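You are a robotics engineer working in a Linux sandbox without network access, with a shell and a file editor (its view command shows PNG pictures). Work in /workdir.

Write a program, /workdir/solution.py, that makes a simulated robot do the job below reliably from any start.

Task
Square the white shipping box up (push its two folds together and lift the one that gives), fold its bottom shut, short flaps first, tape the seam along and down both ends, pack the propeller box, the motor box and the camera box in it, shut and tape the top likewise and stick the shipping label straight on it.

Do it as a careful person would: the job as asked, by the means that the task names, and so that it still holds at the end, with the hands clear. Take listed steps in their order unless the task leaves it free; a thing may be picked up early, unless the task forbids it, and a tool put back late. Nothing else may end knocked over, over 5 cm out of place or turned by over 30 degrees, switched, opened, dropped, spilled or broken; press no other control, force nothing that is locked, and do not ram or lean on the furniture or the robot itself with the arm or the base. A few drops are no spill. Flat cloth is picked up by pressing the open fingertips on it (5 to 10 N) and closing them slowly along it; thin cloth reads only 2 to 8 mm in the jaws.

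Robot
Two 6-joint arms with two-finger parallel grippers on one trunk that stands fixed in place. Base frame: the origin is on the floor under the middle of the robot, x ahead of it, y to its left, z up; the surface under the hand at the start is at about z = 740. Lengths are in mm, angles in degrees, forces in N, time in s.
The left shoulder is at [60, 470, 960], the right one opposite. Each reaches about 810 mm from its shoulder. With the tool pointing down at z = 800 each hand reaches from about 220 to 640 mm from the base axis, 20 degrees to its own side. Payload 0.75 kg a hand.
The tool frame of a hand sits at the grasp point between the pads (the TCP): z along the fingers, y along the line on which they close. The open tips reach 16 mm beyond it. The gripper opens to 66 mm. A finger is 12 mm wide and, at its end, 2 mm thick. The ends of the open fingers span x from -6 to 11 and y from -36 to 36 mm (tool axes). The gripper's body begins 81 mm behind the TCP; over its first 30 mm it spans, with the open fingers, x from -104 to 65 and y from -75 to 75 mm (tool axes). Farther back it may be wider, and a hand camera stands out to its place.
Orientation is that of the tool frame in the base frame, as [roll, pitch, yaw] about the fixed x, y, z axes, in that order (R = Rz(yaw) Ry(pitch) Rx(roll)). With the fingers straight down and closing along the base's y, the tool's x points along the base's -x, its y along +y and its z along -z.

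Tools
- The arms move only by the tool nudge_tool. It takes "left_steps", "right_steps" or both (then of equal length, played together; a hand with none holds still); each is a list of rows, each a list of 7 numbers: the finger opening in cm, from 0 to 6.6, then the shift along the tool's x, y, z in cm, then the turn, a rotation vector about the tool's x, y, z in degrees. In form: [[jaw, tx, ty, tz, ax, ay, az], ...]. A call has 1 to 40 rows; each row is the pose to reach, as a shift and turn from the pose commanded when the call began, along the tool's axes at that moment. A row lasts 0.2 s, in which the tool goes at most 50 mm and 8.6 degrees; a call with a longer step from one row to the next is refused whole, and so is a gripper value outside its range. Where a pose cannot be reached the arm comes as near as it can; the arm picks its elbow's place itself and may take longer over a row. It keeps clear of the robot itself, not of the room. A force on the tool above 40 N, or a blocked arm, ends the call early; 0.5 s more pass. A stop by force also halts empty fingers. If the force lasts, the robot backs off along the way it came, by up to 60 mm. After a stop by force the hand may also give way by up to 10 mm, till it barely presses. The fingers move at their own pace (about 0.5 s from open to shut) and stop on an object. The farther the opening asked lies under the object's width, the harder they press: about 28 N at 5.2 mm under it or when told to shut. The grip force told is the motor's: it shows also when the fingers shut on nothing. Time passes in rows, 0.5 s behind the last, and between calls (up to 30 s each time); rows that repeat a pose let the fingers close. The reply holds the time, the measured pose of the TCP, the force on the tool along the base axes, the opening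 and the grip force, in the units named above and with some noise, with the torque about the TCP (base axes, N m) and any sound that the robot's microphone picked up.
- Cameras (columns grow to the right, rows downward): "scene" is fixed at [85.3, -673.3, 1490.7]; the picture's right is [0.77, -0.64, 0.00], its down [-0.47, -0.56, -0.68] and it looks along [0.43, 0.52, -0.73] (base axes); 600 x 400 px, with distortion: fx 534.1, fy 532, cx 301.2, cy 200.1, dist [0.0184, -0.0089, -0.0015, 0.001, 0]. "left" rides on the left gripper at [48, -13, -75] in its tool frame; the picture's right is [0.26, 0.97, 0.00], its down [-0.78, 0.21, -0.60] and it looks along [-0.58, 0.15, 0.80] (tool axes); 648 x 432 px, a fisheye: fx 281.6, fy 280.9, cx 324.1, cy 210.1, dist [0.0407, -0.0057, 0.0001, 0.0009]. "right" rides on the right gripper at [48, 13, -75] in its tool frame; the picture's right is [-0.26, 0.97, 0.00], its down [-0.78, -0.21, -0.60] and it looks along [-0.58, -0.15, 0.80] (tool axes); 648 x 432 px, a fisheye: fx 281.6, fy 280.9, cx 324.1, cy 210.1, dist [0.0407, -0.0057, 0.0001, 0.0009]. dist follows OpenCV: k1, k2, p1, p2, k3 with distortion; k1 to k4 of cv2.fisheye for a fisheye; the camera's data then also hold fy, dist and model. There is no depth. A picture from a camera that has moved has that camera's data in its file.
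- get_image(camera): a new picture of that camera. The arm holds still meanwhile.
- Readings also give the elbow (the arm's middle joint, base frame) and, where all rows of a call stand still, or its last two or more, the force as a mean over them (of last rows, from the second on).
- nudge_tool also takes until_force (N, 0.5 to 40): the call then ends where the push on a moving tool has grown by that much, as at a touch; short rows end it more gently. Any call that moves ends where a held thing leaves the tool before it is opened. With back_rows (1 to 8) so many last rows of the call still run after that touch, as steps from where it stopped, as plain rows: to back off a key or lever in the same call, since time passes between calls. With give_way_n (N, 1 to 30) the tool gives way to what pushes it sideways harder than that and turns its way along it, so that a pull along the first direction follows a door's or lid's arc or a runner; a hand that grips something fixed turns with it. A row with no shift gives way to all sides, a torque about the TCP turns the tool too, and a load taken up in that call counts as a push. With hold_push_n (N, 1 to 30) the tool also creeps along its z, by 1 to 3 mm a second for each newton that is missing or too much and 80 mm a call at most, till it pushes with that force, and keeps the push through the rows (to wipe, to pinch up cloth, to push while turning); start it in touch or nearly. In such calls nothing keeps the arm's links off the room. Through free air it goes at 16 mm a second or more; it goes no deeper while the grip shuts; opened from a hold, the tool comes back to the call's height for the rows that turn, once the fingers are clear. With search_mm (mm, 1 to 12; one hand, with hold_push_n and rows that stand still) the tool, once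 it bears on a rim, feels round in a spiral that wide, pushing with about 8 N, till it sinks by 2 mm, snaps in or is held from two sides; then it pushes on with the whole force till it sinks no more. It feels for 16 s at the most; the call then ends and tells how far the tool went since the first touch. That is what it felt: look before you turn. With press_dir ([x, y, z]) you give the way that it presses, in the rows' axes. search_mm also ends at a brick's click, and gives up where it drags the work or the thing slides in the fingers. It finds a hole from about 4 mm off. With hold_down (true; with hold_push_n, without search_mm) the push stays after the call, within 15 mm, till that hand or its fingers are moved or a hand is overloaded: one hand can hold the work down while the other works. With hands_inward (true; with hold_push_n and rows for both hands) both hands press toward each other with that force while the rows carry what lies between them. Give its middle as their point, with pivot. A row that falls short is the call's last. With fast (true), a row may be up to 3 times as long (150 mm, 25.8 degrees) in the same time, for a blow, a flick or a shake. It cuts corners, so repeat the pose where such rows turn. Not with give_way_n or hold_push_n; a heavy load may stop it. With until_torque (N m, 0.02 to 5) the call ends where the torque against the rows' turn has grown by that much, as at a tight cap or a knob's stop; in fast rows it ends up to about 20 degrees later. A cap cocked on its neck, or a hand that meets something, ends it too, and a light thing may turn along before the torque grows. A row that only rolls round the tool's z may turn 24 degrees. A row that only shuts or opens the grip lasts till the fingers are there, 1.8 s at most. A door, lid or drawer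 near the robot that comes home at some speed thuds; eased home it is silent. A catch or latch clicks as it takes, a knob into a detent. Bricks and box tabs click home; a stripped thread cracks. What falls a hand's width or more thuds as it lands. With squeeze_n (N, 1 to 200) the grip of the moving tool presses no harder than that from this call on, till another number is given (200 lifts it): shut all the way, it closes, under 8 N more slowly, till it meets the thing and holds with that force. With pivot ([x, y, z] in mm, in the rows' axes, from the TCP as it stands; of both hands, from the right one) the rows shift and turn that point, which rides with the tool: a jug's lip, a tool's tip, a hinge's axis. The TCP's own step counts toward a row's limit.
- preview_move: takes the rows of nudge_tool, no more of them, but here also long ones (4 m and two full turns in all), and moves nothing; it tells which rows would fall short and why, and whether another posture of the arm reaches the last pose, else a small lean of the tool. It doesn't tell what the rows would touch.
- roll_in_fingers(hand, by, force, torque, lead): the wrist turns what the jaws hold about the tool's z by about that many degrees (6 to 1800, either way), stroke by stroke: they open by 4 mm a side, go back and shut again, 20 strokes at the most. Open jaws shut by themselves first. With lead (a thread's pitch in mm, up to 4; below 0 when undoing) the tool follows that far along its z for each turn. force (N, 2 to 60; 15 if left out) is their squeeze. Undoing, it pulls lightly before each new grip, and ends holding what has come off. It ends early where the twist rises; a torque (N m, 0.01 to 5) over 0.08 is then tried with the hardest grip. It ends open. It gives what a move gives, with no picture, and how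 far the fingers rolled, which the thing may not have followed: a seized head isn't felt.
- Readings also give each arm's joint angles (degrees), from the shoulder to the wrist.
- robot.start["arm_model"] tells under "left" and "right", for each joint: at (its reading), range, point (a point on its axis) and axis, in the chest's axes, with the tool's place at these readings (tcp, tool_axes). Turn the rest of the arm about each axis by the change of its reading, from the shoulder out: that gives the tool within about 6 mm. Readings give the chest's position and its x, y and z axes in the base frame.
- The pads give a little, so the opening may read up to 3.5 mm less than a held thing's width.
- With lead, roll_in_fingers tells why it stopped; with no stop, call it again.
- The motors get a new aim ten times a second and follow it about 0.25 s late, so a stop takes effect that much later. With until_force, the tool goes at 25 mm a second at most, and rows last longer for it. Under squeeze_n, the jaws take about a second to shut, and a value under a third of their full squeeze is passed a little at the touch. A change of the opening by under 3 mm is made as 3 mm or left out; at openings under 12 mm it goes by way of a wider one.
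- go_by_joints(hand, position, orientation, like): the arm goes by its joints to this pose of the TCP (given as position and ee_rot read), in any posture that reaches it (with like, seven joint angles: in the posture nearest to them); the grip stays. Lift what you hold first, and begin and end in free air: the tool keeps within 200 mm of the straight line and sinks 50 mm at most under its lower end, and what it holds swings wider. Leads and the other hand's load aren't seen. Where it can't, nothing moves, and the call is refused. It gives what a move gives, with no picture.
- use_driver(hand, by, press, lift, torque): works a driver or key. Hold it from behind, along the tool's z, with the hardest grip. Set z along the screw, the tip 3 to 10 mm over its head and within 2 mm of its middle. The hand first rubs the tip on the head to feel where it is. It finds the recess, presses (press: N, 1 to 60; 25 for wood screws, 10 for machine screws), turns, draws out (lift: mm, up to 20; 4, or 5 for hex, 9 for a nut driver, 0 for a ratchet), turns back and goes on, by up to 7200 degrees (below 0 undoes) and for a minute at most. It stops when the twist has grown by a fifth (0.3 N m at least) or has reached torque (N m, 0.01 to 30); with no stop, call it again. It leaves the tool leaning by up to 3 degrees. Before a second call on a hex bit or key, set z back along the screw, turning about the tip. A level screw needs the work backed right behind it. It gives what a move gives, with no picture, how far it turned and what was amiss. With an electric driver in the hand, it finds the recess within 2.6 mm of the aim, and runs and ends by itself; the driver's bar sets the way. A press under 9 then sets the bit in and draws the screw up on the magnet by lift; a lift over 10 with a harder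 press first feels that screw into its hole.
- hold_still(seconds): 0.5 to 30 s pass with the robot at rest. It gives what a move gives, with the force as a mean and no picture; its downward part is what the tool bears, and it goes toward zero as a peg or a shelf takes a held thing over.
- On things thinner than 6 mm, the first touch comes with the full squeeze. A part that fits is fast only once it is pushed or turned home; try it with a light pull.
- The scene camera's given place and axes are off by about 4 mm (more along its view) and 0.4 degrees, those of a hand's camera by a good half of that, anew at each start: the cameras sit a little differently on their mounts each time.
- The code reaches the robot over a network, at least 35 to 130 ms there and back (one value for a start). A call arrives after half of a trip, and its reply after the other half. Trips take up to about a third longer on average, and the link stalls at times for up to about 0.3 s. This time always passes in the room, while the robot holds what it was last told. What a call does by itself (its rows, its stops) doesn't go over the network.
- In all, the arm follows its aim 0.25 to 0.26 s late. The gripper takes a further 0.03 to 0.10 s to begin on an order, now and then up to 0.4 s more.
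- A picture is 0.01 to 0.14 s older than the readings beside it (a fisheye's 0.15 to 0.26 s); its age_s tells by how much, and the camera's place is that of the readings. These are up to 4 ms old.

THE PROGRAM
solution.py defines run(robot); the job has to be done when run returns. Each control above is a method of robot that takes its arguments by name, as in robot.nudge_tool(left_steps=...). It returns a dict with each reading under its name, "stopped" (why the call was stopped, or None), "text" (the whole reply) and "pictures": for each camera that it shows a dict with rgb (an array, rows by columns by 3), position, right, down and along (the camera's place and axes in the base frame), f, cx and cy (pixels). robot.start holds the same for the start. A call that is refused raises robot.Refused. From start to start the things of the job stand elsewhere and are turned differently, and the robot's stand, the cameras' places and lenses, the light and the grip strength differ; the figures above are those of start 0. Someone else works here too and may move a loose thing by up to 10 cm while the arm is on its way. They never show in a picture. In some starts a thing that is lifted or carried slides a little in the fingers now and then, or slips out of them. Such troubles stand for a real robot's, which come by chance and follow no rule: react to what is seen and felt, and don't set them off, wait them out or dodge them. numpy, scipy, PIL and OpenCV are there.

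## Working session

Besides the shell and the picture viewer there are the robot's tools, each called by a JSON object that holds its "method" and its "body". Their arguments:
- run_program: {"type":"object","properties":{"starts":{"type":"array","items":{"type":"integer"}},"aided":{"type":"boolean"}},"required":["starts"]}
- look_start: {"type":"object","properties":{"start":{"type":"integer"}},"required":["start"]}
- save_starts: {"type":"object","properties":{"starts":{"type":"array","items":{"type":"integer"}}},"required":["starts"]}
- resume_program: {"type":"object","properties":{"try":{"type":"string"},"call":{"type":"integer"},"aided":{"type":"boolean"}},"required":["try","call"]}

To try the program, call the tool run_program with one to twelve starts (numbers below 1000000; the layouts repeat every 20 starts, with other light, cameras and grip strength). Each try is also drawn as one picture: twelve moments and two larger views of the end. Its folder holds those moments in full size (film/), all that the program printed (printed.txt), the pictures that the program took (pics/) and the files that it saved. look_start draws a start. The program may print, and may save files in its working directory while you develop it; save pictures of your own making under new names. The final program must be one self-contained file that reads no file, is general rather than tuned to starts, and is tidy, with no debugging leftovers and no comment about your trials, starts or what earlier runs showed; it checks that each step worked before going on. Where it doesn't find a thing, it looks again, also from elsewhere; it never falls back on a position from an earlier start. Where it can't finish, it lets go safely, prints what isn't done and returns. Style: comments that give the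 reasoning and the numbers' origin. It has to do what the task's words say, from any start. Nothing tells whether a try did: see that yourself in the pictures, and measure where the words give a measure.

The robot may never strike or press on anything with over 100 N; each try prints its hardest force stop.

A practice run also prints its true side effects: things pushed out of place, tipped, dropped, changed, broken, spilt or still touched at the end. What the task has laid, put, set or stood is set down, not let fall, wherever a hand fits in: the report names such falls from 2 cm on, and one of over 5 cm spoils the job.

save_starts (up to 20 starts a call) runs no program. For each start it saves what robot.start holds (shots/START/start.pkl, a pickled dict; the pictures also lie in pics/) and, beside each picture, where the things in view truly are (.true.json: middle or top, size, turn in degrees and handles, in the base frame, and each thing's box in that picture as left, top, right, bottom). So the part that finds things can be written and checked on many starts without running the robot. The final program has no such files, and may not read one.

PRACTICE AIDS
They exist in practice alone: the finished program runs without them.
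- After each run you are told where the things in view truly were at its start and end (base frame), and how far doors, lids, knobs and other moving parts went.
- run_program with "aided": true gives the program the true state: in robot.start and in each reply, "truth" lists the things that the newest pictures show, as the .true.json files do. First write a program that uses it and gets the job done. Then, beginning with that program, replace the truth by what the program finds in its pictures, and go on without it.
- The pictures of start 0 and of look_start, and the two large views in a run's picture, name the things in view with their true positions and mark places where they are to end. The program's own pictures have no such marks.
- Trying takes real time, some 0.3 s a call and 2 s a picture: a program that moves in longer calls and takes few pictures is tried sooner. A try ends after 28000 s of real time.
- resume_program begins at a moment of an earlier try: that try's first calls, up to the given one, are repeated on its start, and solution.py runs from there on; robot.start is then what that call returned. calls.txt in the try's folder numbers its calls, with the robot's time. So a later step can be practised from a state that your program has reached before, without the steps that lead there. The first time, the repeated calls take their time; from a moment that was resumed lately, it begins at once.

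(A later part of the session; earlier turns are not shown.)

View /workdir/v/m.png

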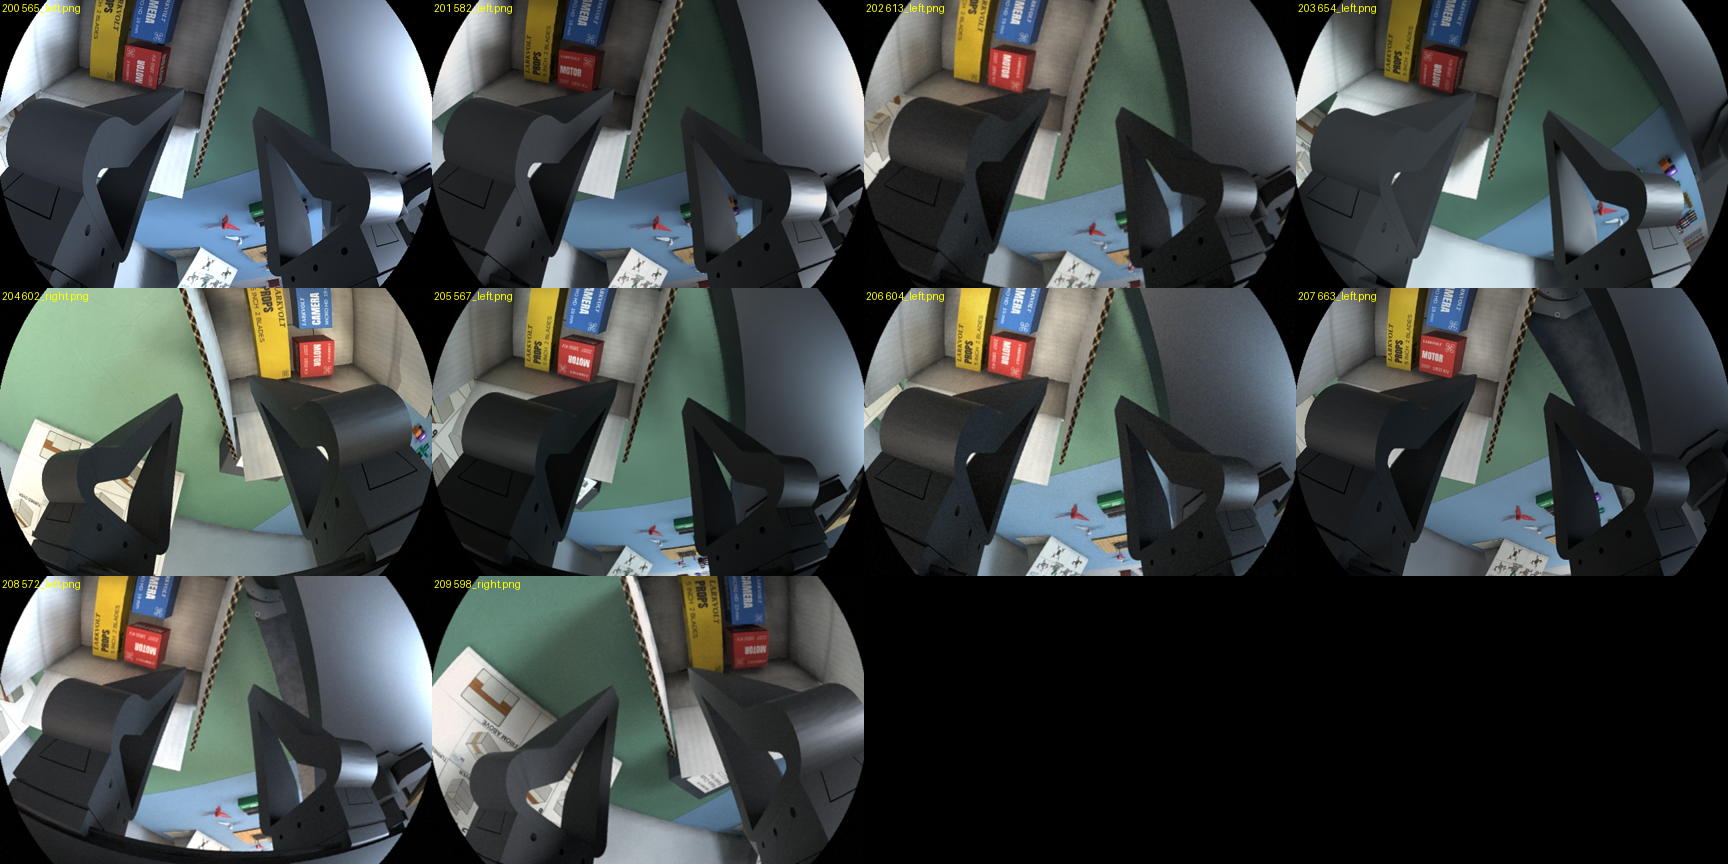

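{"method": "run_program", "body": {"starts": [210,211,212,213,214,215,216,217,218,219], "aided": false}}

```text
start 210: the program ran to its end; ended at 1372 s after 822 calls; force stops 1, the hardest at 40 N; side effects: none; picture: runs/180_start210/film.png
truly, at the start (base frame, mm): white shipping box middle [383.0, -180.0, 742.0], turned -90.0 degrees; propeller box middle [393.0, 55.0, 755.0], turned -88.0 degrees; white shipping box inside top [338.0, -180.0, 818.0], turned -90.0 degrees; motor box middle [300.0, 5.0, 760.0], turned -86.0 degrees; camera box middle [284.0, 125.0, 757.0], turned -41.0 degrees; shipping label middle [515.0, 85.0, 815.0], turned -90.0 degrees; white shipping box back wall middle [383.0, -330.0, 751.0], turned to 178.0 degrees (shut 90.0, open 0.0); white shipping box back top flap middle [472.0, -330.0, 751.0], turned to 0.0 degrees (shut 90.0, open 0.0); label feeder middle [541.0, 85.0, 777.0], turned -90.0 degrees; white shipping box front top flap middle [472.0, -180.0, 742.0], turned to 0.0 degrees (shut 90.0, open 0.0); white shipping box left top flap middle [468.0, -145.0, 748.0], turned to 0.0 degrees (shut 90.0, open 0.0); white shipping box left wall middle [383.0, -145.0, 748.0], turned to 2.0 degrees (shut 90.0, open 0.0); white shipping box left bottom flap middle [298.0, -145.0, 748.0], turned to 0.0 degrees (shut 90.0, open 0.0); white shipping box back bottom flap middle [294.0, -330.0, 751.0], turned to 0.0 degrees (shut 90.0, open 0.0); white shipping box front bottom flap middle [294.0, -180.0, 742.0], turned to 0.0 degrees (shut 90.0, open 0.0); blue tape gun middle [419.0, -566.0, 769.0], turned 10.0 degrees
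truly, at the end (base frame, mm): white shipping box middle [338.0, -158.0, 793.0], turned 138.0 degrees; shipping label middle [409.0, -78.0, 845.0], turned -131.0 degrees; nose camera middle [282.0, 480.0, 750.0], turned -90.0 degrees; green clip-in battery middle [380.0, 447.0, 754.0], turned -90.0 degrees; blue tape gun middle [416.0, -563.0, 769.0], turned 11.0 degrees; purple flight controller middle [280.0, 550.0, 745.0], turned -90.0 degrees; top plate middle [383.0, 540.0, 747.0], turned -90.0 degrees; white shipping box front top flap middle [363.0, -130.0, 843.0], turned to 90.1 degrees (shut 90.0, open 0.0); speed controller deck middle [325.0, 660.0, 752.0], turned -90.0 degrees; white shipping box left top flap middle [441.0, -150.0, 839.0], turned to 89.8 degrees (shut 90.0, open 0.0); red trainer propeller middle [531.0, 500.0, 750.0], turned 0.0 degrees
truly, parts that move: white shipping box back wall turns from 90 (shut) to 0 (open) degrees: 178 at the start, 48.9 to 178 on the way, 91.9 at the end; white shipping box back top flap turns from 90 (shut) to 0 (open) degrees: 0 at the start, -63.9 to 90.3 on the way, 90.1 at the end; white shipping box front top flap turns from 90 (shut) to 0 (open) degrees: 0 at the start, -64 to 90.3 on the way, 90.1 at the end; white shipping box left top flap turns from 90 (shut) to 0 (open) degrees: 0 at the start, -0.9 to 153.1 on the way, 89.8 at the end; white shipping box left wall turns from 90 (shut) to 0 (open) degrees: 2 at the start, 2 to 131.1 on the way, 88.1 at the end; white shipping box left bottom flap turns from 90 (shut) to 0 (open) degrees: 0 at the start, -1.1 to 154.4 on the way, 89.7 at the end; white shipping box back bottom flap turns from 90 (shut) to 0 (open) degrees: 0 at the start, -1.3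 to 90.4 on the way, 90 at the end; white shipping box front bottom flap turns from 90 (shut) to 0 (open) degrees: 0 at the start, 0 to 90.3 on the way, 90 at the end
The box is packed, taped and labelled.

start 211: the program ran to its end; ended at 1261 s after 740 calls; force stops 0; side effects: none; picture: runs/180_start211/film.png
truly, at the start (base frame, mm): white shipping box middle [384.0, -74.0, 742.0], turned -92.0 degrees; propeller box middle [470.0, 111.0, 755.0], turned -1.0 degrees; white shipping box inside top [340.0, -72.0, 818.0], turned -92.0 degrees; motor box middle [461.0, 289.0, 760.0], turned -112.0 degrees; camera box middle [367.0, 239.0, 757.0], turned 75.0 degrees; shipping label middle [556.0, 244.0, 815.0], turned -102.0 degrees; white shipping box left wall middle [386.0, -38.0, 748.0], turned to 2.0 degrees (shut 90.0, open 0.0); white shipping box left bottom flap middle [301.0, -35.0, 748.0], turned to 0.0 degrees (shut 90.0, open 0.0); white shipping box front bottom flap middle [296.0, -70.0, 742.0], turned to 0.0 degrees (shut 90.0, open 0.0); label feeder middle [582.0, 239.0, 777.0], turned -102.0 degrees; white shipping box left top flap middle [471.0, -42.0, 748.0], turned to 0.0 degrees (shut 90.0, open 0.0); white shipping box front top flap middle [473.0, -77.0, 742.0], turned to 0.0 degrees (shut 90.0, open 0.0); white shipping box back wall middle [378.0, -223.0, 751.0], turned to 178.0 degrees (shut 90.0, open 0.0); white shipping box back bottom flap middle [289.0, -220.0, 751.0], turned to 0.0 degrees (shut 90.0, open 0.0); white shipping box back top flap middle [467.0, -227.0, 751.0], turned to 0.0 degrees (shut 90.0, open 0.0); white shipping box right wall middle [377.0, -259.0, 744.0], turned to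 2.0 degrees (shut 90.0, open 0.0)
truly, at the end (base frame, mm): white shipping box middle [346.0, -144.0, 793.0], turned 137.0 degrees; shipping label middle [420.0, -71.0, 845.0], turned -133.0 degrees; nose camera middle [332.0, 580.0, 750.0], turned -90.0 degrees; green clip-in battery middle [430.0, 547.0, 754.0], turned -90.0 degrees; purple flight controller middle [330.0, 650.0, 745.0], turned -90.0 degrees; blue tape gun middle [548.0, -449.0, 769.0], turned 4.0 degrees; white shipping box front top flap middle [372.0, -116.0, 843.0], turned to 90.2 degrees (shut 90.0, open 0.0); white shipping box left top flap middle [451.0, -137.0, 839.0], turned to 89.9 degrees (shut 90.0, open 0.0)
truly, parts that move: white shipping box left wall turns from 90 (shut) to 0 (open) degrees: 2 at the start, 2 to 130.3 on the way, 88.6 at the end; white shipping box left bottom flap turns from 90 (shut) to 0 (open) degrees: 0 at the start, -0.2 to 152.6 on the way, 89.7 at the end; white shipping box front bottom flap turns from 90 (shut) to 0 (open) degrees: 0 at the start, -1.5 to 90.4 on the way, 90 at the end; white shipping box left top flap turns from 90 (shut) to 0 (open) degrees: 0 at the start, 0 to 144.6 on the way, 89.9 at the end; white shipping box front top flap turns from 90 (shut) to 0 (open) degrees: 0 at the start, -67.3 to 90.3 on the way, 90.2 at the end; white shipping box back wall turns from 90 (shut) to 0 (open) degrees: 178 at the start, 49.7 to 178 on the way, 91.4 at the end; white shipping box back bottom flap turns from 90 (shut) to 0 (open) degrees: 0 at the start, -1.5 to 90.4 on the way, 90 at the end; white shipping box back top flap turns from 90 (shut) to 0 (open) degrees: 0 at the start, -62.4 to 90.3 on the way, 90.2 at the end
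While trying to pack the camera box: the camera box seems to have been moved.
The box is packed, taped and labelled.

start 212: the program ran to its end; ended at 1337 s after 766 calls; force stops 0; side effects: none; picture: runs/180_start212/film.png
truly, at the start (base frame, mm): propeller box middle [340.0, 55.0, 755.0], turned -86.0 degrees; white shipping box inside top [382.0, -153.0, 818.0], turned -102.0 degrees; motor box middle [247.0, -7.0, 760.0], turned 165.0 degrees; camera box middle [247.0, 118.0, 757.0], turned -103.0 degrees; shipping label middle [432.0, 171.0, 815.0], turned -105.0 degrees; white shipping box left bottom flap middle [350.0, -111.0, 748.0], turned to 0.0 degrees (shut 90.0, open 0.0); white shipping box left wall middle [433.0, -128.0, 748.0], turned to 2.0 degrees (shut 90.0, open 0.0); white shipping box front bottom flap middle [339.0, -144.0, 742.0], turned to 0.0 degrees (shut 90.0, open 0.0); white shipping box back wall middle [395.0, -309.0, 751.0], turned to 178.0 degrees (shut 90.0, open 0.0); white shipping box back bottom flap middle [308.0, -291.0, 751.0], turned to 0.0 degrees (shut 90.0, open 0.0); white shipping box left top flap middle [516.0, -146.0, 748.0], turned to 0.0 degrees (shut 90.0, open 0.0); white shipping box front top flap middle [513.0, -181.0, 742.0], turned to 0.0 degrees (shut 90.0, open 0.0); white shipping box right bottom flap middle [304.0, -326.0, 744.0], turned to -0.0 degrees (shut 90.0, open 0.0); white shipping box right wall middle [388.0, -344.0, 744.0], turned to 2.0 degrees (shut 90.0, open 0.0); white shipping box back top flap middle [482.0, -328.0, 751.0], turned to 0.0 degrees (shut 90.0, open 0.0); white shipping box right top flap middle [471.0, -361.0, 744.0], turned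 to -0.0 degrees (shut 90.0, open 0.0)
truly, at the end (base frame, mm): white shipping box middle [328.0, -154.0, 793.0], turned 128.0 degrees; shipping label middle [412.0, -85.0, 845.0], turned -142.0 degrees; green clip-in battery middle [330.0, 447.0, 754.0], turned -90.0 degrees; nose camera middle [232.0, 480.0, 750.0], turned -90.0 degrees; blue tape gun middle [407.0, -560.0, 769.0], turned 3.0 degrees; purple flight controller middle [230.0, 550.0, 745.0], turned -90.0 degrees; top plate middle [333.0, 540.0, 747.0], turned -90.0 degrees; red trainer propeller middle [481.0, 500.0, 750.0], turned 0.0 degrees; white shipping box left top flap middle [431.0, -164.0, 838.0], turned to 91.1 degrees (shut 90.0, open 0.0); white shipping box front top flap middle [358.0, -131.0, 843.0], turned to 90.2 degrees (shut 90.0, open 0.0); speed controller deck middle [275.0, 660.0, 752.0], turned -90.0 degrees; label feeder middle [458.0, 164.0, 777.0], turned -105.0 degrees; white shipping box left wall middle [455.0, -193.0, 792.0], turned to 87.4 degrees (shut 90.0, open 0.0)
truly, parts that move: white shipping box left bottom flap turns from 90 (shut) to 0 (open) degrees: 0 at the start, -0.8 to 150.9 on the way, 89.7 at the end; white shipping box left wall turns from 90 (shut) to 0 (open) degrees: 2 at the start, 2 to 130.6 on the way, 87.4 at the end; white shipping box front bottom flap turns from 90 (shut) to 0 (open) degrees: 0 at the start, -1.5 to 90.3 on the way, 90 at the end; white shipping box back wall turns from 90 (shut) to 0 (open) degrees: 178 at the start, 49.4 to 178 on the way, 92.6 at the end; white shipping box back bottom flap turns from 90 (shut) to 0 (open) degrees: 0 at the start, -1.6 to 90.4 on the way, 90 at the end; white shipping box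 left top flap turns from 90 (shut) to 0 (open) degrees: 0 at the start, 0 to 153.4 on the way, 91.1 at the end; white shipping box front top flap turns from 90 (shut) to 0 (open) degrees: 0 at the start, -68.4 to 90.4 on the way, 90.2 at the end; white shipping box right bottom flap turns from 90 (shut) to 0 (open) degrees: -0 at the start, -0.4 to 155.5 on the way, 89.7 at the end
The box is packed, taped and labelled.

start 213: the program ran to its end; ended at 1269 s after 726 calls; force stops 0; side effects: none; picture: runs/180_start213/film.png
truly, at the start (base frame, mm): white shipping box middle [433.0, -180.0, 742.0], turned -90.0 degrees; propeller box middle [443.0, 55.0, 755.0], turned -88.0 degrees; white shipping box inside top [388.0, -180.0, 818.0], turned -90.0 degrees; motor box middle [368.0, 25.0, 760.0], turned -44.0 degrees; camera box middle [364.0, 189.0, 757.0], turned 174.0 degrees; shipping label middle [565.0, 85.0, 815.0], turned -90.0 degrees; white shipping box front bottom flap middle [344.0, -180.0, 742.0], turned to 0.0 degrees (shut 90.0, open 0.0); white shipping box left bottom flap middle [348.0, -145.0, 748.0], turned to 0.0 degrees (shut 90.0, open 0.0); white shipping box back bottom flap middle [344.0, -330.0, 751.0], turned to 0.0 degrees (shut 90.0, open 0.0); white shipping box left wall middle [433.0, -145.0, 748.0], turned to 2.0 degrees (shut 90.0, open 0.0); white shipping box back wall middle [433.0, -330.0, 751.0], turned to 178.0 degrees (shut 90.0, open 0.0); white shipping box right bottom flap middle [348.0, -365.0, 744.0], turned to -0.0 degrees (shut 90.0, open 0.0); white shipping box right wall middle [433.0, -365.0, 744.0], turned to 2.0 degrees (shut 90.0, open 0.0); white shipping box left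 top flap middle [518.0, -145.0, 748.0], turned to 0.0 degrees (shut 90.0, open 0.0); white shipping box front top flap middle [522.0, -180.0, 742.0], turned to 0.0 degrees (shut 90.0, open 0.0); white shipping box back top flap middle [522.0, -330.0, 751.0], turned to 0.0 degrees (shut 90.0, open 0.0)
truly, at the end (base frame, mm): white shipping box middle [328.0, -165.0, 793.0], turned 137.0 degrees; shipping label middle [401.0, -84.0, 845.0], turned -132.0 degrees; nose camera middle [331.0, 480.0, 750.0], turned -90.0 degrees; purple flight controller middle [330.0, 550.0, 745.0], turned -90.0 degrees; green clip-in battery middle [430.0, 447.0, 754.0], turned -90.0 degrees; blue tape gun middle [470.0, -565.0, 769.0], turned 11.0 degrees; top plate middle [433.0, 540.0, 747.0], turned -90.0 degrees; white shipping box front top flap middle [354.0, -137.0, 843.0], turned to 90.2 degrees (shut 90.0, open 0.0); white shipping box left top flap middle [431.0, -158.0, 838.0], turned to 91.6 degrees (shut 90.0, open 0.0); speed controller deck middle [375.0, 660.0, 752.0], turned -90.0 degrees
truly, parts that move: white shipping box front bottom flap turns from 90 (shut) to 0 (open) degrees: 0 at the start, -0.8 to 90.5 on the way, 90 at the end; white shipping box left bottom flap turns from 90 (shut) to 0 (open) degrees: 0 at the start, -0.8 to 155.7 on the way, 89.7 at the end; white shipping box back bottom flap turns from 90 (shut) to 0 (open) degrees: 0 at the start, -1.2 to 90.5 on the way, 90 at the end; white shipping box left wall turns from 90 (shut) to 0 (open) degrees: 2 at the start, 2 to 130.9 on the way, 87.5 at the end; white shipping box back wall turns from 90 (shut) to 0 (open) degrees: 178 at the start, 49.1 to 178 on the way, 92.5 at the end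; white shipping box right bottom flap turns from 90 (shut) to 0 (open) degrees: -0 at the start, -0.3 to 153.1 on the way, 89.7 at the end; white shipping box right wall turns from 90 (shut) to 0 (open) degrees: 2 at the start, 2 to 130.9 on the way, 87.5 at the end; white shipping box left top flap turns from 90 (shut) to 0 (open) degrees: 0 at the start, -0.3 to 152.6 on the way, 91.6 at the end
The box is packed, taped and labelled.

start 214: the program ran to its end; ended at 2036 s after 1021 calls; force stops 0; side effects: none; picture: runs/180_start214/film.png
truly, at the start (base frame, mm): white shipping box middle [431.0, -138.0, 742.0], turned -109.0 degrees; propeller box middle [443.0, 187.0, 755.0], turned -87.0 degrees; white shipping box inside top [388.0, -123.0, 818.0], turned -109.0 degrees; motor box middle [370.0, 142.0, 760.0], turned -103.0 degrees; camera box middle [352.0, 235.0, 757.0], turned -54.0 degrees; shipping label middle [584.0, 156.0, 815.0], turned -101.0 degrees; white shipping box left bottom flap middle [362.0, -77.0, 748.0], turned to 0.0 degrees (shut 90.0, open 0.0); white shipping box front bottom flap middle [347.0, -109.0, 742.0], turned to 0.0 degrees (shut 90.0, open 0.0); white shipping box left wall middle [442.0, -105.0, 748.0], turned to 2.0 degrees (shut 90.0, open 0.0); white shipping box back bottom flap middle [297.0, -250.0, 751.0], turned to 0.0 degrees (shut 90.0, open 0.0); white shipping box back wall middle [381.0, -280.0, 751.0], turned to 178.0 degrees (shut 90.0, open 0.0); label feeder middle [609.0, 151.0, 777.0], turned -101.0 degrees; white shipping box left top flap middle [522.0, -133.0, 748.0], turned to 0.0 degrees (shut 90.0, open 0.0); white shipping box front top flap middle [514.0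, -167.0, 742.0], turned to 0.0 degrees (shut 90.0, open 0.0); white shipping box back top flap middle [465.0, -309.0, 751.0], turned to 0.0 degrees (shut 90.0, open 0.0); green clip-in battery middle [430.0, 547.0, 754.0], turned -90.0 degrees
truly, at the end (base frame, mm): white shipping box middle [338.0, -154.0, 792.0], turned 136.0 degrees; propeller box middle [421.0, -126.0, 762.0], turned -135.0 degrees; shipping label middle [584.0, 156.0, 815.0], turned -101.0 degrees; white shipping box front top flap middle [359.0, -132.0, 866.0], turned to 53.0 degrees (shut 90.0, open 0.0); white shipping box left top flap middle [442.0, -148.0, 840.0], turned to 88.4 degrees (shut 90.0, open 0.0)
truly, parts that move: white shipping box left bottom flap turns from 90 (shut) to 0 (open) degrees: 0 at the start, -1.3 to 155.3 on the way, 89.7 at the end; white shipping box front bottom flap turns from 90 (shut) to 0 (open) degrees: 0 at the start, -1.5 to 90.5 on the way, 90 at the end; white shipping box left wall turns from 90 (shut) to 0 (open) degrees: 2 at the start, 2 to 130.7 on the way, 88.3 at the end; white shipping box back bottom flap turns from 90 (shut) to 0 (open) degrees: 0 at the start, -1.6 to 90.5 on the way, 90 at the end; white shipping box back wall turns from 90 (shut) to 0 (open) degrees: 178 at the start, 49.3 to 178 on the way, 91.7 at the end; white shipping box left top flap turns from 90 (shut) to 0 (open) degrees: 0 at the start, -0.5 to 144.8 on the way, 88.4 at the end; white shipping box front top flap turns from 90 (shut) to 0 (open) degrees: 0 at the start, -65.5 to 90.3 on the way, 53 at the end; white shipping box back top flap turns from 90 (shut) to 0 (open) degrees: 0 at the start, -58.5 to 90.3 on the way, 53.1 at the end
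While trying to pack the camera box: the camera box seems to have been moved.
While trying to tape the top: the tape gun has left the fingers.
While trying to lay the tape gun ready: no room to topple the tape gun.
While trying to lay the tape gun ready: no room to turn the tape gun over.
While trying to lay the tape gun ready: no room to turn the tape gun over.
While trying to lay the tape gun ready: no room to turn the tape gun over.
Giving up: could not lay the tape gun ready. Not done: lay the tape gun ready; tape the top; stick the label on; put the tape gun back.

start 215: the program ran to its end; ended at 1316 s after 770 calls; force stops 0; side effects: none; picture: runs/180_start215/film.png
truly, at the start (base frame, mm): white shipping box middle [363.0, -177.0, 742.0], turned -84.0 degrees; propeller box middle [348.0, 50.0, 755.0], turned -148.0 degrees; white shipping box inside top [318.0, -181.0, 818.0], turned -84.0 degrees; motor box middle [378.0, 251.0, 760.0], turned 81.0 degrees; camera box middle [276.0, 218.0, 757.0], turned 157.0 degrees; shipping label middle [519.0, 150.0, 815.0], turned -69.0 degrees; white shipping box left wall middle [359.0, -142.0, 748.0], turned to 2.0 degrees (shut 90.0, open 0.0); white shipping box left bottom flap middle [275.0, -150.0, 748.0], turned to 0.0 degrees (shut 90.0, open 0.0); white shipping box front bottom flap middle [274.0, -186.0, 742.0], turned to 0.0 degrees (shut 90.0, open 0.0); white shipping box left top flap middle [444.0, -134.0, 748.0], turned to 0.0 degrees (shut 90.0, open 0.0); white shipping box back wall middle [377.0, -326.0, 751.0], turned to 178.0 degrees (shut 90.0, open 0.0); white shipping box front top flap middle [451.0, -168.0, 742.0], turned to 0.0 degrees (shut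 90.0, open 0.0); white shipping box back bottom flap middle [289.0, -335.0, 751.0], turned to 0.0 degrees (shut 90.0, open 0.0); white shipping box back top flap middle [466.0, -317.0, 751.0], turned to 0.0 degrees (shut 90.0, open 0.0); white shipping box right wall middle [381.0, -361.0, 744.0], turned to 2.0 degrees (shut 90.0, open 0.0); white shipping box right bottom flap middle [296.0, -369.0, 744.0], turned to -0.0 degrees (shut 90.0, open 0.0)
truly, at the end (base frame, mm): white shipping box middle [341.0, -161.0, 793.0], turned 138.0 degrees; shipping label middle [411.0, -76.0, 845.0], turned -132.0 degrees; nose camera middle [282.0, 530.0, 750.0], turned -90.0 degrees; green clip-in battery middle [380.0, 497.0, 754.0], turned -90.0 degrees; purple flight controller middle [280.0, 600.0, 745.0], turned -90.0 degrees; blue tape gun middle [491.0, -485.0, 769.0], turned 6.0 degrees; top plate middle [383.0, 590.0, 747.0], turned -90.0 degrees; white shipping box front top flap middle [366.0, -132.0, 843.0], turned to 90.2 degrees (shut 90.0, open 0.0); white shipping box left top flap middle [444.0, -151.0, 838.0], turned to 91.5 degrees (shut 90.0, open 0.0); red trainer propeller middle [531.0, 550.0, 750.0], turned 0.0 degrees
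truly, parts that move: white shipping box left wall turns from 90 (shut) to 0 (open) degrees: 2 at the start, 2 to 131.4 on the way, 87.4 at the end; white shipping box left bottom flap turns from 90 (shut) to 0 (open) degrees: 0 at the start, -2 to 158.9 on the way, 89.7 at the end; white shipping box front bottom flap turns from 90 (shut) to 0 (open) degrees: 0 at the start, -0.5 to 90.4 on the way, 90 at the end; white shipping box left top flap turns from 90 (shut) to 0 (open) degrees: 0 at the start, -0.7 to 155.9 on the way, 91.5 at the end; white shipping box back wall turns from 90 (shut) to 0 (open) degrees: 178 at the start, 48.6 to 178 on the way, 92.6 at the end; white shipping box front top flap turns from 90 (shut) to 0 (open) degrees: 0 at the start, -67.6 to 90.4 on the way, 90.2 at the end; white shipping box back bottom flap turns from 90 (shut) to 0 (open) degrees: 0 at the start, -1 to 90.4 on the way, 90 at the end; white shipping box back top flap turns from 90 (shut) to 0 (open) degrees: 0 at the start, -63.1 to 90.4 on the way, 90.2 at the end
The box is packed, taped and labelled.

start 216: the program ran to its end; ended at 1418 s after 784 calls; force stops 0; side effects: none; picture: runs/180_start216/film.png
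truly, at the start (base frame, mm): white shipping box middle [268.0, -135.0, 742.0], turned -85.0 degrees; propeller box middle [319.0, 203.0, 755.0], turned 20.0 degrees; white shipping box inside top [224.0, -139.0, 818.0], turned -85.0 degrees; motor box middle [366.0, 47.0, 760.0], turned -63.0 degrees; camera box middle [246.0, 84.0, 757.0], turned -117.0 degrees; shipping label middle [539.0, 61.0, 815.0], turned -104.0 degrees; white shipping box back top flap middle [371.0, -275.0, 751.0], turned to 0.0 degrees (shut 90.0, open 0.0); white shipping box back wall middle [282.0, -284.0, 751.0], turned to 178.0 degrees (shut 90.0, open 0.0); white shipping box right top flap middle [370.0, -311.0, 744.0], turned to -0.0 degrees (shut 90.0, open 0.0); white shipping box left wall middle [265.0, -100.0, 748.0], turned to 2.0 degrees (shut 90.0, open 0.0); white shipping box left top flap middle [349.0, -91.0, 748.0], turned to 0.0 degrees (shut 90.0, open 0.0); white shipping box right wall middle [286.0, -319.0, 744.0], turned to 2.0 degrees (shut 90.0, open 0.0); white shipping box front top flap middle [356.0, -126.0, 742.0], turned to 0.0 degrees (shut 90.0, open 0.0); white shipping box back bottom flap middle [194.0, -292.0, 751.0], turned to 0.0 degrees (shut 90.0, open 0.0); white shipping box left bottom flap middle [180.0, -108.0, 748.0], turned to 0.0 degrees (shut 90.0, open 0.0); white shipping box right bottom flap middle [201.0, -327.0, 744.0], turned to -0.0 degrees (shut 90.0, open 0.0)
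truly, at the end (base frame, mm): white shipping box middle [337.0, -150.0, 793.0], turned 128.0 degrees; shipping label middle [423.0, -81.0, 845.0], turned -141.0 degrees; green clip-in battery middle [330.0, 447.0, 754.0], turned -90.0 degrees; nose camera middle [232.0, 480.0, 750.0], turned -90.0 degrees; blue tape gun middle [373.0, -602.0, 769.0], turned 6.0 degrees; purple flight controller middle [230.0, 550.0, 745.0], turned -90.0 degrees; top plate middle [333.0, 540.0, 747.0], turned -90.0 degrees; red trainer propeller middle [481.0, 500.0, 750.0], turned 0.0 degrees; speed controller deck middle [275.0, 660.0, 752.0], turned -90.0 degrees; white shipping box left top flap middle [441.0, -160.0, 839.0], turned to 89.8 degrees (shut 90.0, open 0.0); white shipping box front top flap middle [367.0, -127.0, 843.0], turned to 90.1 degrees (shut 90.0, open 0.0); white shipping box left wall middle [465.0, -190.0, 792.0], turned to 88.4 degrees (shut 90.0, open 0.0)
truly, parts that move: white shipping box back top flap turns from 90 (shut) to 0 (open) degrees: 0 at the start, -64 to 90.3 on the way, 90.1 at the end; white shipping box back wall turns from 90 (shut) to 0 (open) degrees: 178 at the start, 48.3 to 178 on the way, 91.6 at the end; white shipping box right top flap turns from 90 (shut) to 0 (open) degrees: -0 at the start, -0.4 to 151.8 on the way, 89.8 at the end; white shipping box left wall turns from 90 (shut) to 0 (open) degrees: 2 at the start, 2 to 131.7 on the way, 88.4 at the end; white shipping box left top flap turns from 90 (shut) to 0 (open) degrees: 0 at the start, -0.5 to 144.7 on the way, 89.8 at the end; white shipping box right wall turns from 90 (shut) to 0 (open) degrees: 2 at the start, 2 to 131.7 on the way, 88.4 at the end;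 white shipping box front top flap turns from 90 (shut) to 0 (open) degrees: 0 at the start, -66.2 to 90.3 on the way, 90.1 at the end; white shipping box back bottom flap turns from 90 (shut) to 0 (open) degrees: 0 at the start, -2.4 to 90.5 on the way, 90 at the end
While trying to open the flat box: the motor box seems to have been moved.
The box is packed, taped and labelled.

start 217: the program ran to its end; ended at 1335 s after 795 calls; force stops 0; side effects: none; picture: runs/180_start217/film.png
truly, at the start (base frame, mm): white shipping box middle [424.0, -123.0, 742.0], turned -94.0 degrees; propeller box middle [468.0, 99.0, 755.0], turned -77.0 degrees; white shipping box inside top [379.0, -120.0, 818.0], turned -94.0 degrees; motor box middle [343.0, 87.0, 760.0], turned 97.0 degrees; camera box middle [447.0, 239.0, 757.0], turned 53.0 degrees; shipping label middle [559.0, 136.0, 815.0], turned -85.0 degrees; white shipping box back bottom flap middle [326.0, -267.0, 751.0], turned to 0.0 degrees (shut 90.0, open 0.0); white shipping box back wall middle [415.0, -273.0, 751.0], turned to 178.0 degrees (shut 90.0, open 0.0); white shipping box front bottom flap middle [335.0, -117.0, 742.0], turned to 0.0 degrees (shut 90.0, open 0.0); white shipping box right bottom flap middle [328.0, -302.0, 744.0], turned to -0.0 degrees (shut 90.0, open 0.0); white shipping box left bottom flap middle [341.0, -83.0, 748.0], turned to 0.0 degrees (shut 90.0, open 0.0); white shipping box right wall middle [412.0, -308.0, 744.0], turned to 2.0 degrees (shut 90.0, open 0.0); white shipping box left wall middle [426.0, -88.0, 748.0], turned to 2.0 degrees (shut 90.0, open 0.0); white shipping box back top flap middle [503.0, -278.0, 751.0], turned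 to 0.0 degrees (shut 90.0, open 0.0); white shipping box front top flap middle [513.0, -129.0, 742.0], turned to 0.0 degrees (shut 90.0, open 0.0); white shipping box right top flap middle [497.0, -313.0, 744.0], turned to -0.0 degrees (shut 90.0, open 0.0)
truly, at the end (base frame, mm): white shipping box middle [338.0, -164.0, 793.0], turned 138.0 degrees; shipping label middle [410.0, -82.0, 845.0], turned -131.0 degrees; nose camera middle [332.0, 530.0, 750.0], turned -90.0 degrees; blue tape gun middle [456.0, -497.0, 769.0], turned 11.0 degrees; green clip-in battery middle [430.0, 497.0, 754.0], turned -90.0 degrees; purple flight controller middle [330.0, 600.0, 745.0], turned -90.0 degrees; white shipping box front top flap middle [363.0, -135.0, 843.0], turned to 90.2 degrees (shut 90.0, open 0.0); top plate middle [433.0, 590.0, 747.0], turned -90.0 degrees; white shipping box left top flap middle [441.0, -155.0, 839.0], turned to 90.8 degrees (shut 90.0, open 0.0)
truly, parts that move: white shipping box back bottom flap turns from 90 (shut) to 0 (open) degrees: 0 at the start, -1.5 to 90.4 on the way, 90 at the end; white shipping box back wall turns from 90 (shut) to 0 (open) degrees: 178 at the start, 48.9 to 178 on the way, 92.5 at the end; white shipping box front bottom flap turns from 90 (shut) to 0 (open) degrees: 0 at the start, -1.5 to 90.5 on the way, 89.9 at the end; white shipping box right bottom flap turns from 90 (shut) to 0 (open) degrees: -0 at the start, -0.1 to 155.1 on the way, 89.8 at the end; white shipping box left bottom flap turns from 90 (shut) to 0 (open) degrees: 0 at the start, -1.2 to 155.1 on the way, 89.7 at the end; white shipping box right wall turns from 90 (shut) to 0 (open) degrees: 2 at the start, 2 to 131.1 on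 the way, 87.5 at the end; white shipping box left wall turns from 90 (shut) to 0 (open) degrees: 2 at the start, 2 to 131.1 on the way, 87.5 at the end; white shipping box back top flap turns from 90 (shut) to 0 (open) degrees: 0 at the start, -63.4 to 90.3 on the way, 90.2 at the end
While trying to pack the motor box: the motor box seems to have been moved.
The box is packed, taped and labelled.

start 218: the program ran to its end; ended at 1398 s after 803 calls; force stops 0; side effects: none; picture: runs/180_start218/film.png
truly, at the start (base frame, mm): white shipping box middle [329.0, -228.0, 742.0], turned -108.0 degrees; propeller box middle [343.0, -44.0, 755.0], turned 21.0 degrees; white shipping box inside top [287.0, -214.0, 818.0], turned -108.0 degrees; motor box middle [221.0, -29.0, 760.0], turned 99.0 degrees; camera box middle [371.0, 141.0, 757.0], turned 17.0 degrees; shipping label middle [495.0, 66.0, 815.0], turned -55.0 degrees; label feeder middle [516.0, 81.0, 777.0], turned -55.0 degrees; white shipping box left wall middle [340.0, -195.0, 748.0], turned to 2.0 degrees (shut 90.0, open 0.0); white shipping box left top flap middle [421.0, -221.0, 748.0], turned to 0.0 degrees (shut 90.0, open 0.0); white shipping box left bottom flap middle [259.0, -168.0, 748.0], turned to 0.0 degrees (shut 90.0, open 0.0); white shipping box front top flap middle [414.0, -255.0, 742.0], turned to 0.0 degrees (shut 90.0, open 0.0); white shipping box front bottom flap middle [245.0, -201.0, 742.0], turned to 0.0 degrees (shut 90.0, open 0.0); white shipping box back wall middle [283.0, -371.0, 751.0], turned to 178.0 degrees (shut 90.0, open 0.0); white shipping box back top flap middle [368.0, -398.0, 751.0], turned to 0.0 degrees (shut 90.0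, open 0.0); white shipping box back bottom flap middle [199.0, -343.0, 751.0], turned to 0.0 degrees (shut 90.0, open 0.0); leaflet middle [666.0, -277.0, 873.0], turned -104.0 degrees
truly, at the end (base frame, mm): white shipping box middle [338.0, -219.0, 793.0], turned 128.0 degrees; shipping label middle [422.0, -151.0, 845.0], turned -142.0 degrees; green clip-in battery middle [330.0, 447.0, 754.0], turned -90.0 degrees; nose camera middle [232.0, 480.0, 750.0], turned -90.0 degrees; purple flight controller middle [230.0, 550.0, 745.0], turned -90.0 degrees; top plate middle [333.0, 540.0, 747.0], turned -90.0 degrees; white shipping box front top flap middle [368.0, -195.0, 843.0], turned to 90.1 degrees (shut 90.0, open 0.0); white shipping box left top flap middle [442.0, -229.0, 839.0], turned to 89.8 degrees (shut 90.0, open 0.0); blue tape gun middle [434.0, -589.0, 769.0], turned 1.0 degrees; red trainer propeller middle [481.0, 500.0, 750.0], turned 0.0 degrees; white shipping box left wall middle [466.0, -259.0, 793.0], turned to 88.5 degrees (shut 90.0, open 0.0); speed controller deck middle [275.0, 660.0, 752.0], turned -90.0 degrees; white shipping box back top flap middle [427.0, -145.0, 843.0], turned to 90.1 degrees (shut 90.0, open 0.0); white shipping box right top flap middle [353.0, -112.0, 839.0], turned to 89.8 degrees (shut 90.0, open 0.0)
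truly, parts that move: white shipping box left wall turns from 90 (shut) to 0 (open) degrees: 2 at the start, 2 to 131 on the way, 88.5 at the end; white shipping box left top flap turns from 90 (shut) to 0 (open) degrees: 0 at the start, -0.5 to 153.2 on the way, 89.8 at the end; white shipping box left bottom flap turns from 90 (shut) to 0 (open) degrees: 0 at the start, -0.4 to 153.1 on the way, 89.7 at the end; white shipping box front top flap turns from 90 (shut) to 0 (open) degrees: 0 at the start, -66.6 to 90.3 on the way, 90.1 at the end; white shipping box front bottom flap turns from 90 (shut) to 0 (open) degrees: 0 at the start, -1.5 to 90.4 on the way, 90 at the end; white shipping box back wall turns from 90 (shut) to 0 (open) degrees: 178 at the start, 49 to 178 on the way, 91.5 at the end; white shipping box back top flap turns from 90 (shut) to 0 (open) degrees: 0 at the start, -64.8 to 90.3 on the way, 90.1 at the end; white shipping box back bottom flap turns from 90 (shut) to 0 (open) degrees: 0 at the start, -1.5 to 90.4 on the way, 90 at the end
The box is packed, taped and labelled.

start 219: the program ran to its end; ended at 941 s after 468 calls; force stops 0; side effects: parcel is still touched; picture: runs/180_start219/film.png
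truly, at the start (base frame, mm): propeller box middle [526.0, 59.0, 755.0], turned 62.0 degrees; white shipping box inside top [444.0, -234.0, 818.0], turned -82.0 degrees; motor box middle [366.0, -2.0, 760.0], turned -138.0 degrees; camera box middle [384.0, 172.0, 757.0], turned 84.0 degrees; shipping label middle [635.0, 107.0, 815.0], turned -82.0 degrees; white shipping box left bottom flap middle [399.0, -205.0, 748.0], turned to 0.0 degrees (shut 90.0, open 0.0); white shipping box front bottom flap middle [401.0, -240.0, 742.0], turned to 0.0 degrees (shut 90.0, open 0.0); speed controller deck middle [425.0, 660.0, 752.0], turned -90.0 degrees; white shipping box left wall middle [483.0, -193.0, 748.0], turned to 2.0 degrees (shut 90.0, open 0.0); white shipping box back bottom flap middle [422.0, -389.0, 751.0], turned to 0.0 degrees (shut 90.0, open 0.0); purple flight controller middle [380.0, 550.0, 745.0], turned -90.0 degrees; gold thumb nut middle [375.0, 781.0, 747.0], turned -90.0 degrees; white shipping box back wall middle [510.0, -376.0, 751.0], turned to 178.0 degrees (shut 90.0, open 0.0); white shipping box right bottom flap middle [431.0, -423.0, 744.0], turned to -0.0 degrees (shut 90.0, open 0.0); top plate middle [483.0, 540.0, 747.0], turned -90.0 degrees; white shipping box left top flap middle [567.0, -181.0, 748.0], turned to 0.0 degrees (shut 90.0, open 0.0)
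truly, at the end (base frame, mm): white shipping box middle [191.0, 62.0, 808.0], turned -90.0 degrees; propeller box middle [495.0, 284.0, 755.0], turned -2.0 degrees; white shipping box inside top [234.0, 62.0, 886.0], turned -90.0 degrees; motor box middle [373.0, 305.0, 760.0], turned -98.0 degrees; camera box middle [456.0, 222.0, 757.0], turned 105.0 degrees; shipping label middle [636.0, 107.0, 819.0], turned -82.0 degrees; white shipping box left wall middle [257.0, 175.0, 848.0], turned to 91.0 degrees (shut 90.0, open 0.0); white shipping box left bottom flap middle [232.0, 137.0, 889.0], turned to 88.0 degrees (shut 90.0, open 0.0); nose camera middle [382.0, 480.0, 750.0], turned -90.0 degrees; white shipping box back bottom flap middle [258.0, 64.0, 935.0], turned to 52.7 degrees (shut 90.0, open 0.0); purple flight controller middle [380.0, 550.0, 745.0], turned -90.0 degrees; white shipping box back wall middle [322.0, 64.0, 888.0], turned to 89.0 degrees (shut 90.0, open 0.0); green clip-in battery middle [480.0, 447.0, 754.0], turned -90.0 degrees; white shipping box front bottom flap middle [145.0, 61.0, 884.0], turned to 0.9 degrees (shut 90.0, open 0.0); top plate middle [483.0, 540.0, 747.0], turned -90.0 degrees; white shipping box back top flap middle [368.0, 64.0, 812.0], turned to 0.8 degrees (shut 90.0, open 0.0)
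truly, parts that move: white shipping box left bottom flap turns from 90 (shut) to 0 (open) degrees: 0 at the start, -2.3 to 153.6 on the way, 88 at the end; white shipping box front bottom flap turns from 90 (shut) to 0 (open) degrees: 0 at the start, -34.9 to 90.3 on the way, 0.9 at the end; white shipping box left wall turns from 90 (shut) to 0 (open) degrees: 2 at the start, 2 to 131.2 on the way, 91 at the end; white shipping box back bottom flap turns from 90 (shut) to 0 (open) degrees: 0 at the start, -1.5 to 90.4 on the way, 52.7 at the end; white shipping box back wall turns from 90 (shut) to 0 (open) degrees: 178 at the start, 48.8 to 178 on the way, 89 at the end; white shipping box right bottom flap turns from 90 (shut) to 0 (open) degrees: -0 at the start, -1 to 153 on the way, 86.4 at the end; white shipping box left top flap turns from 90 (shut) to 0 (open) degrees: 0 at the start, -0.7 to 0.7 on the way, 0.7 at the end; white shipping box right wall turns from 90 (shut) to 0 (open) degrees: 2 at the start, 2 to 131.2 on the way, 91.1 at the end
While trying to open the flat box: the motor box has left the fingers.
While trying to tape the bottom: the tape does not stick to the seam.
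While trying to tape the bottom: no room to shove the shipping box.
While trying to tape the bottom: no room to shove the shipping box.
While trying to tape the bottom: no room to shove the shipping box.
While trying to tape the bottom: the shipping box seems to have been moved.
Giving up: cannot find the shipping box. Not done: tape the bottom; turn the box over; bend the long top flaps out; pack the propeller box; pack the motor box; pack the camera box; fold the top's short flaps; fold the top's long flaps; tape the top; stick the label on; put the tape gun back.
```

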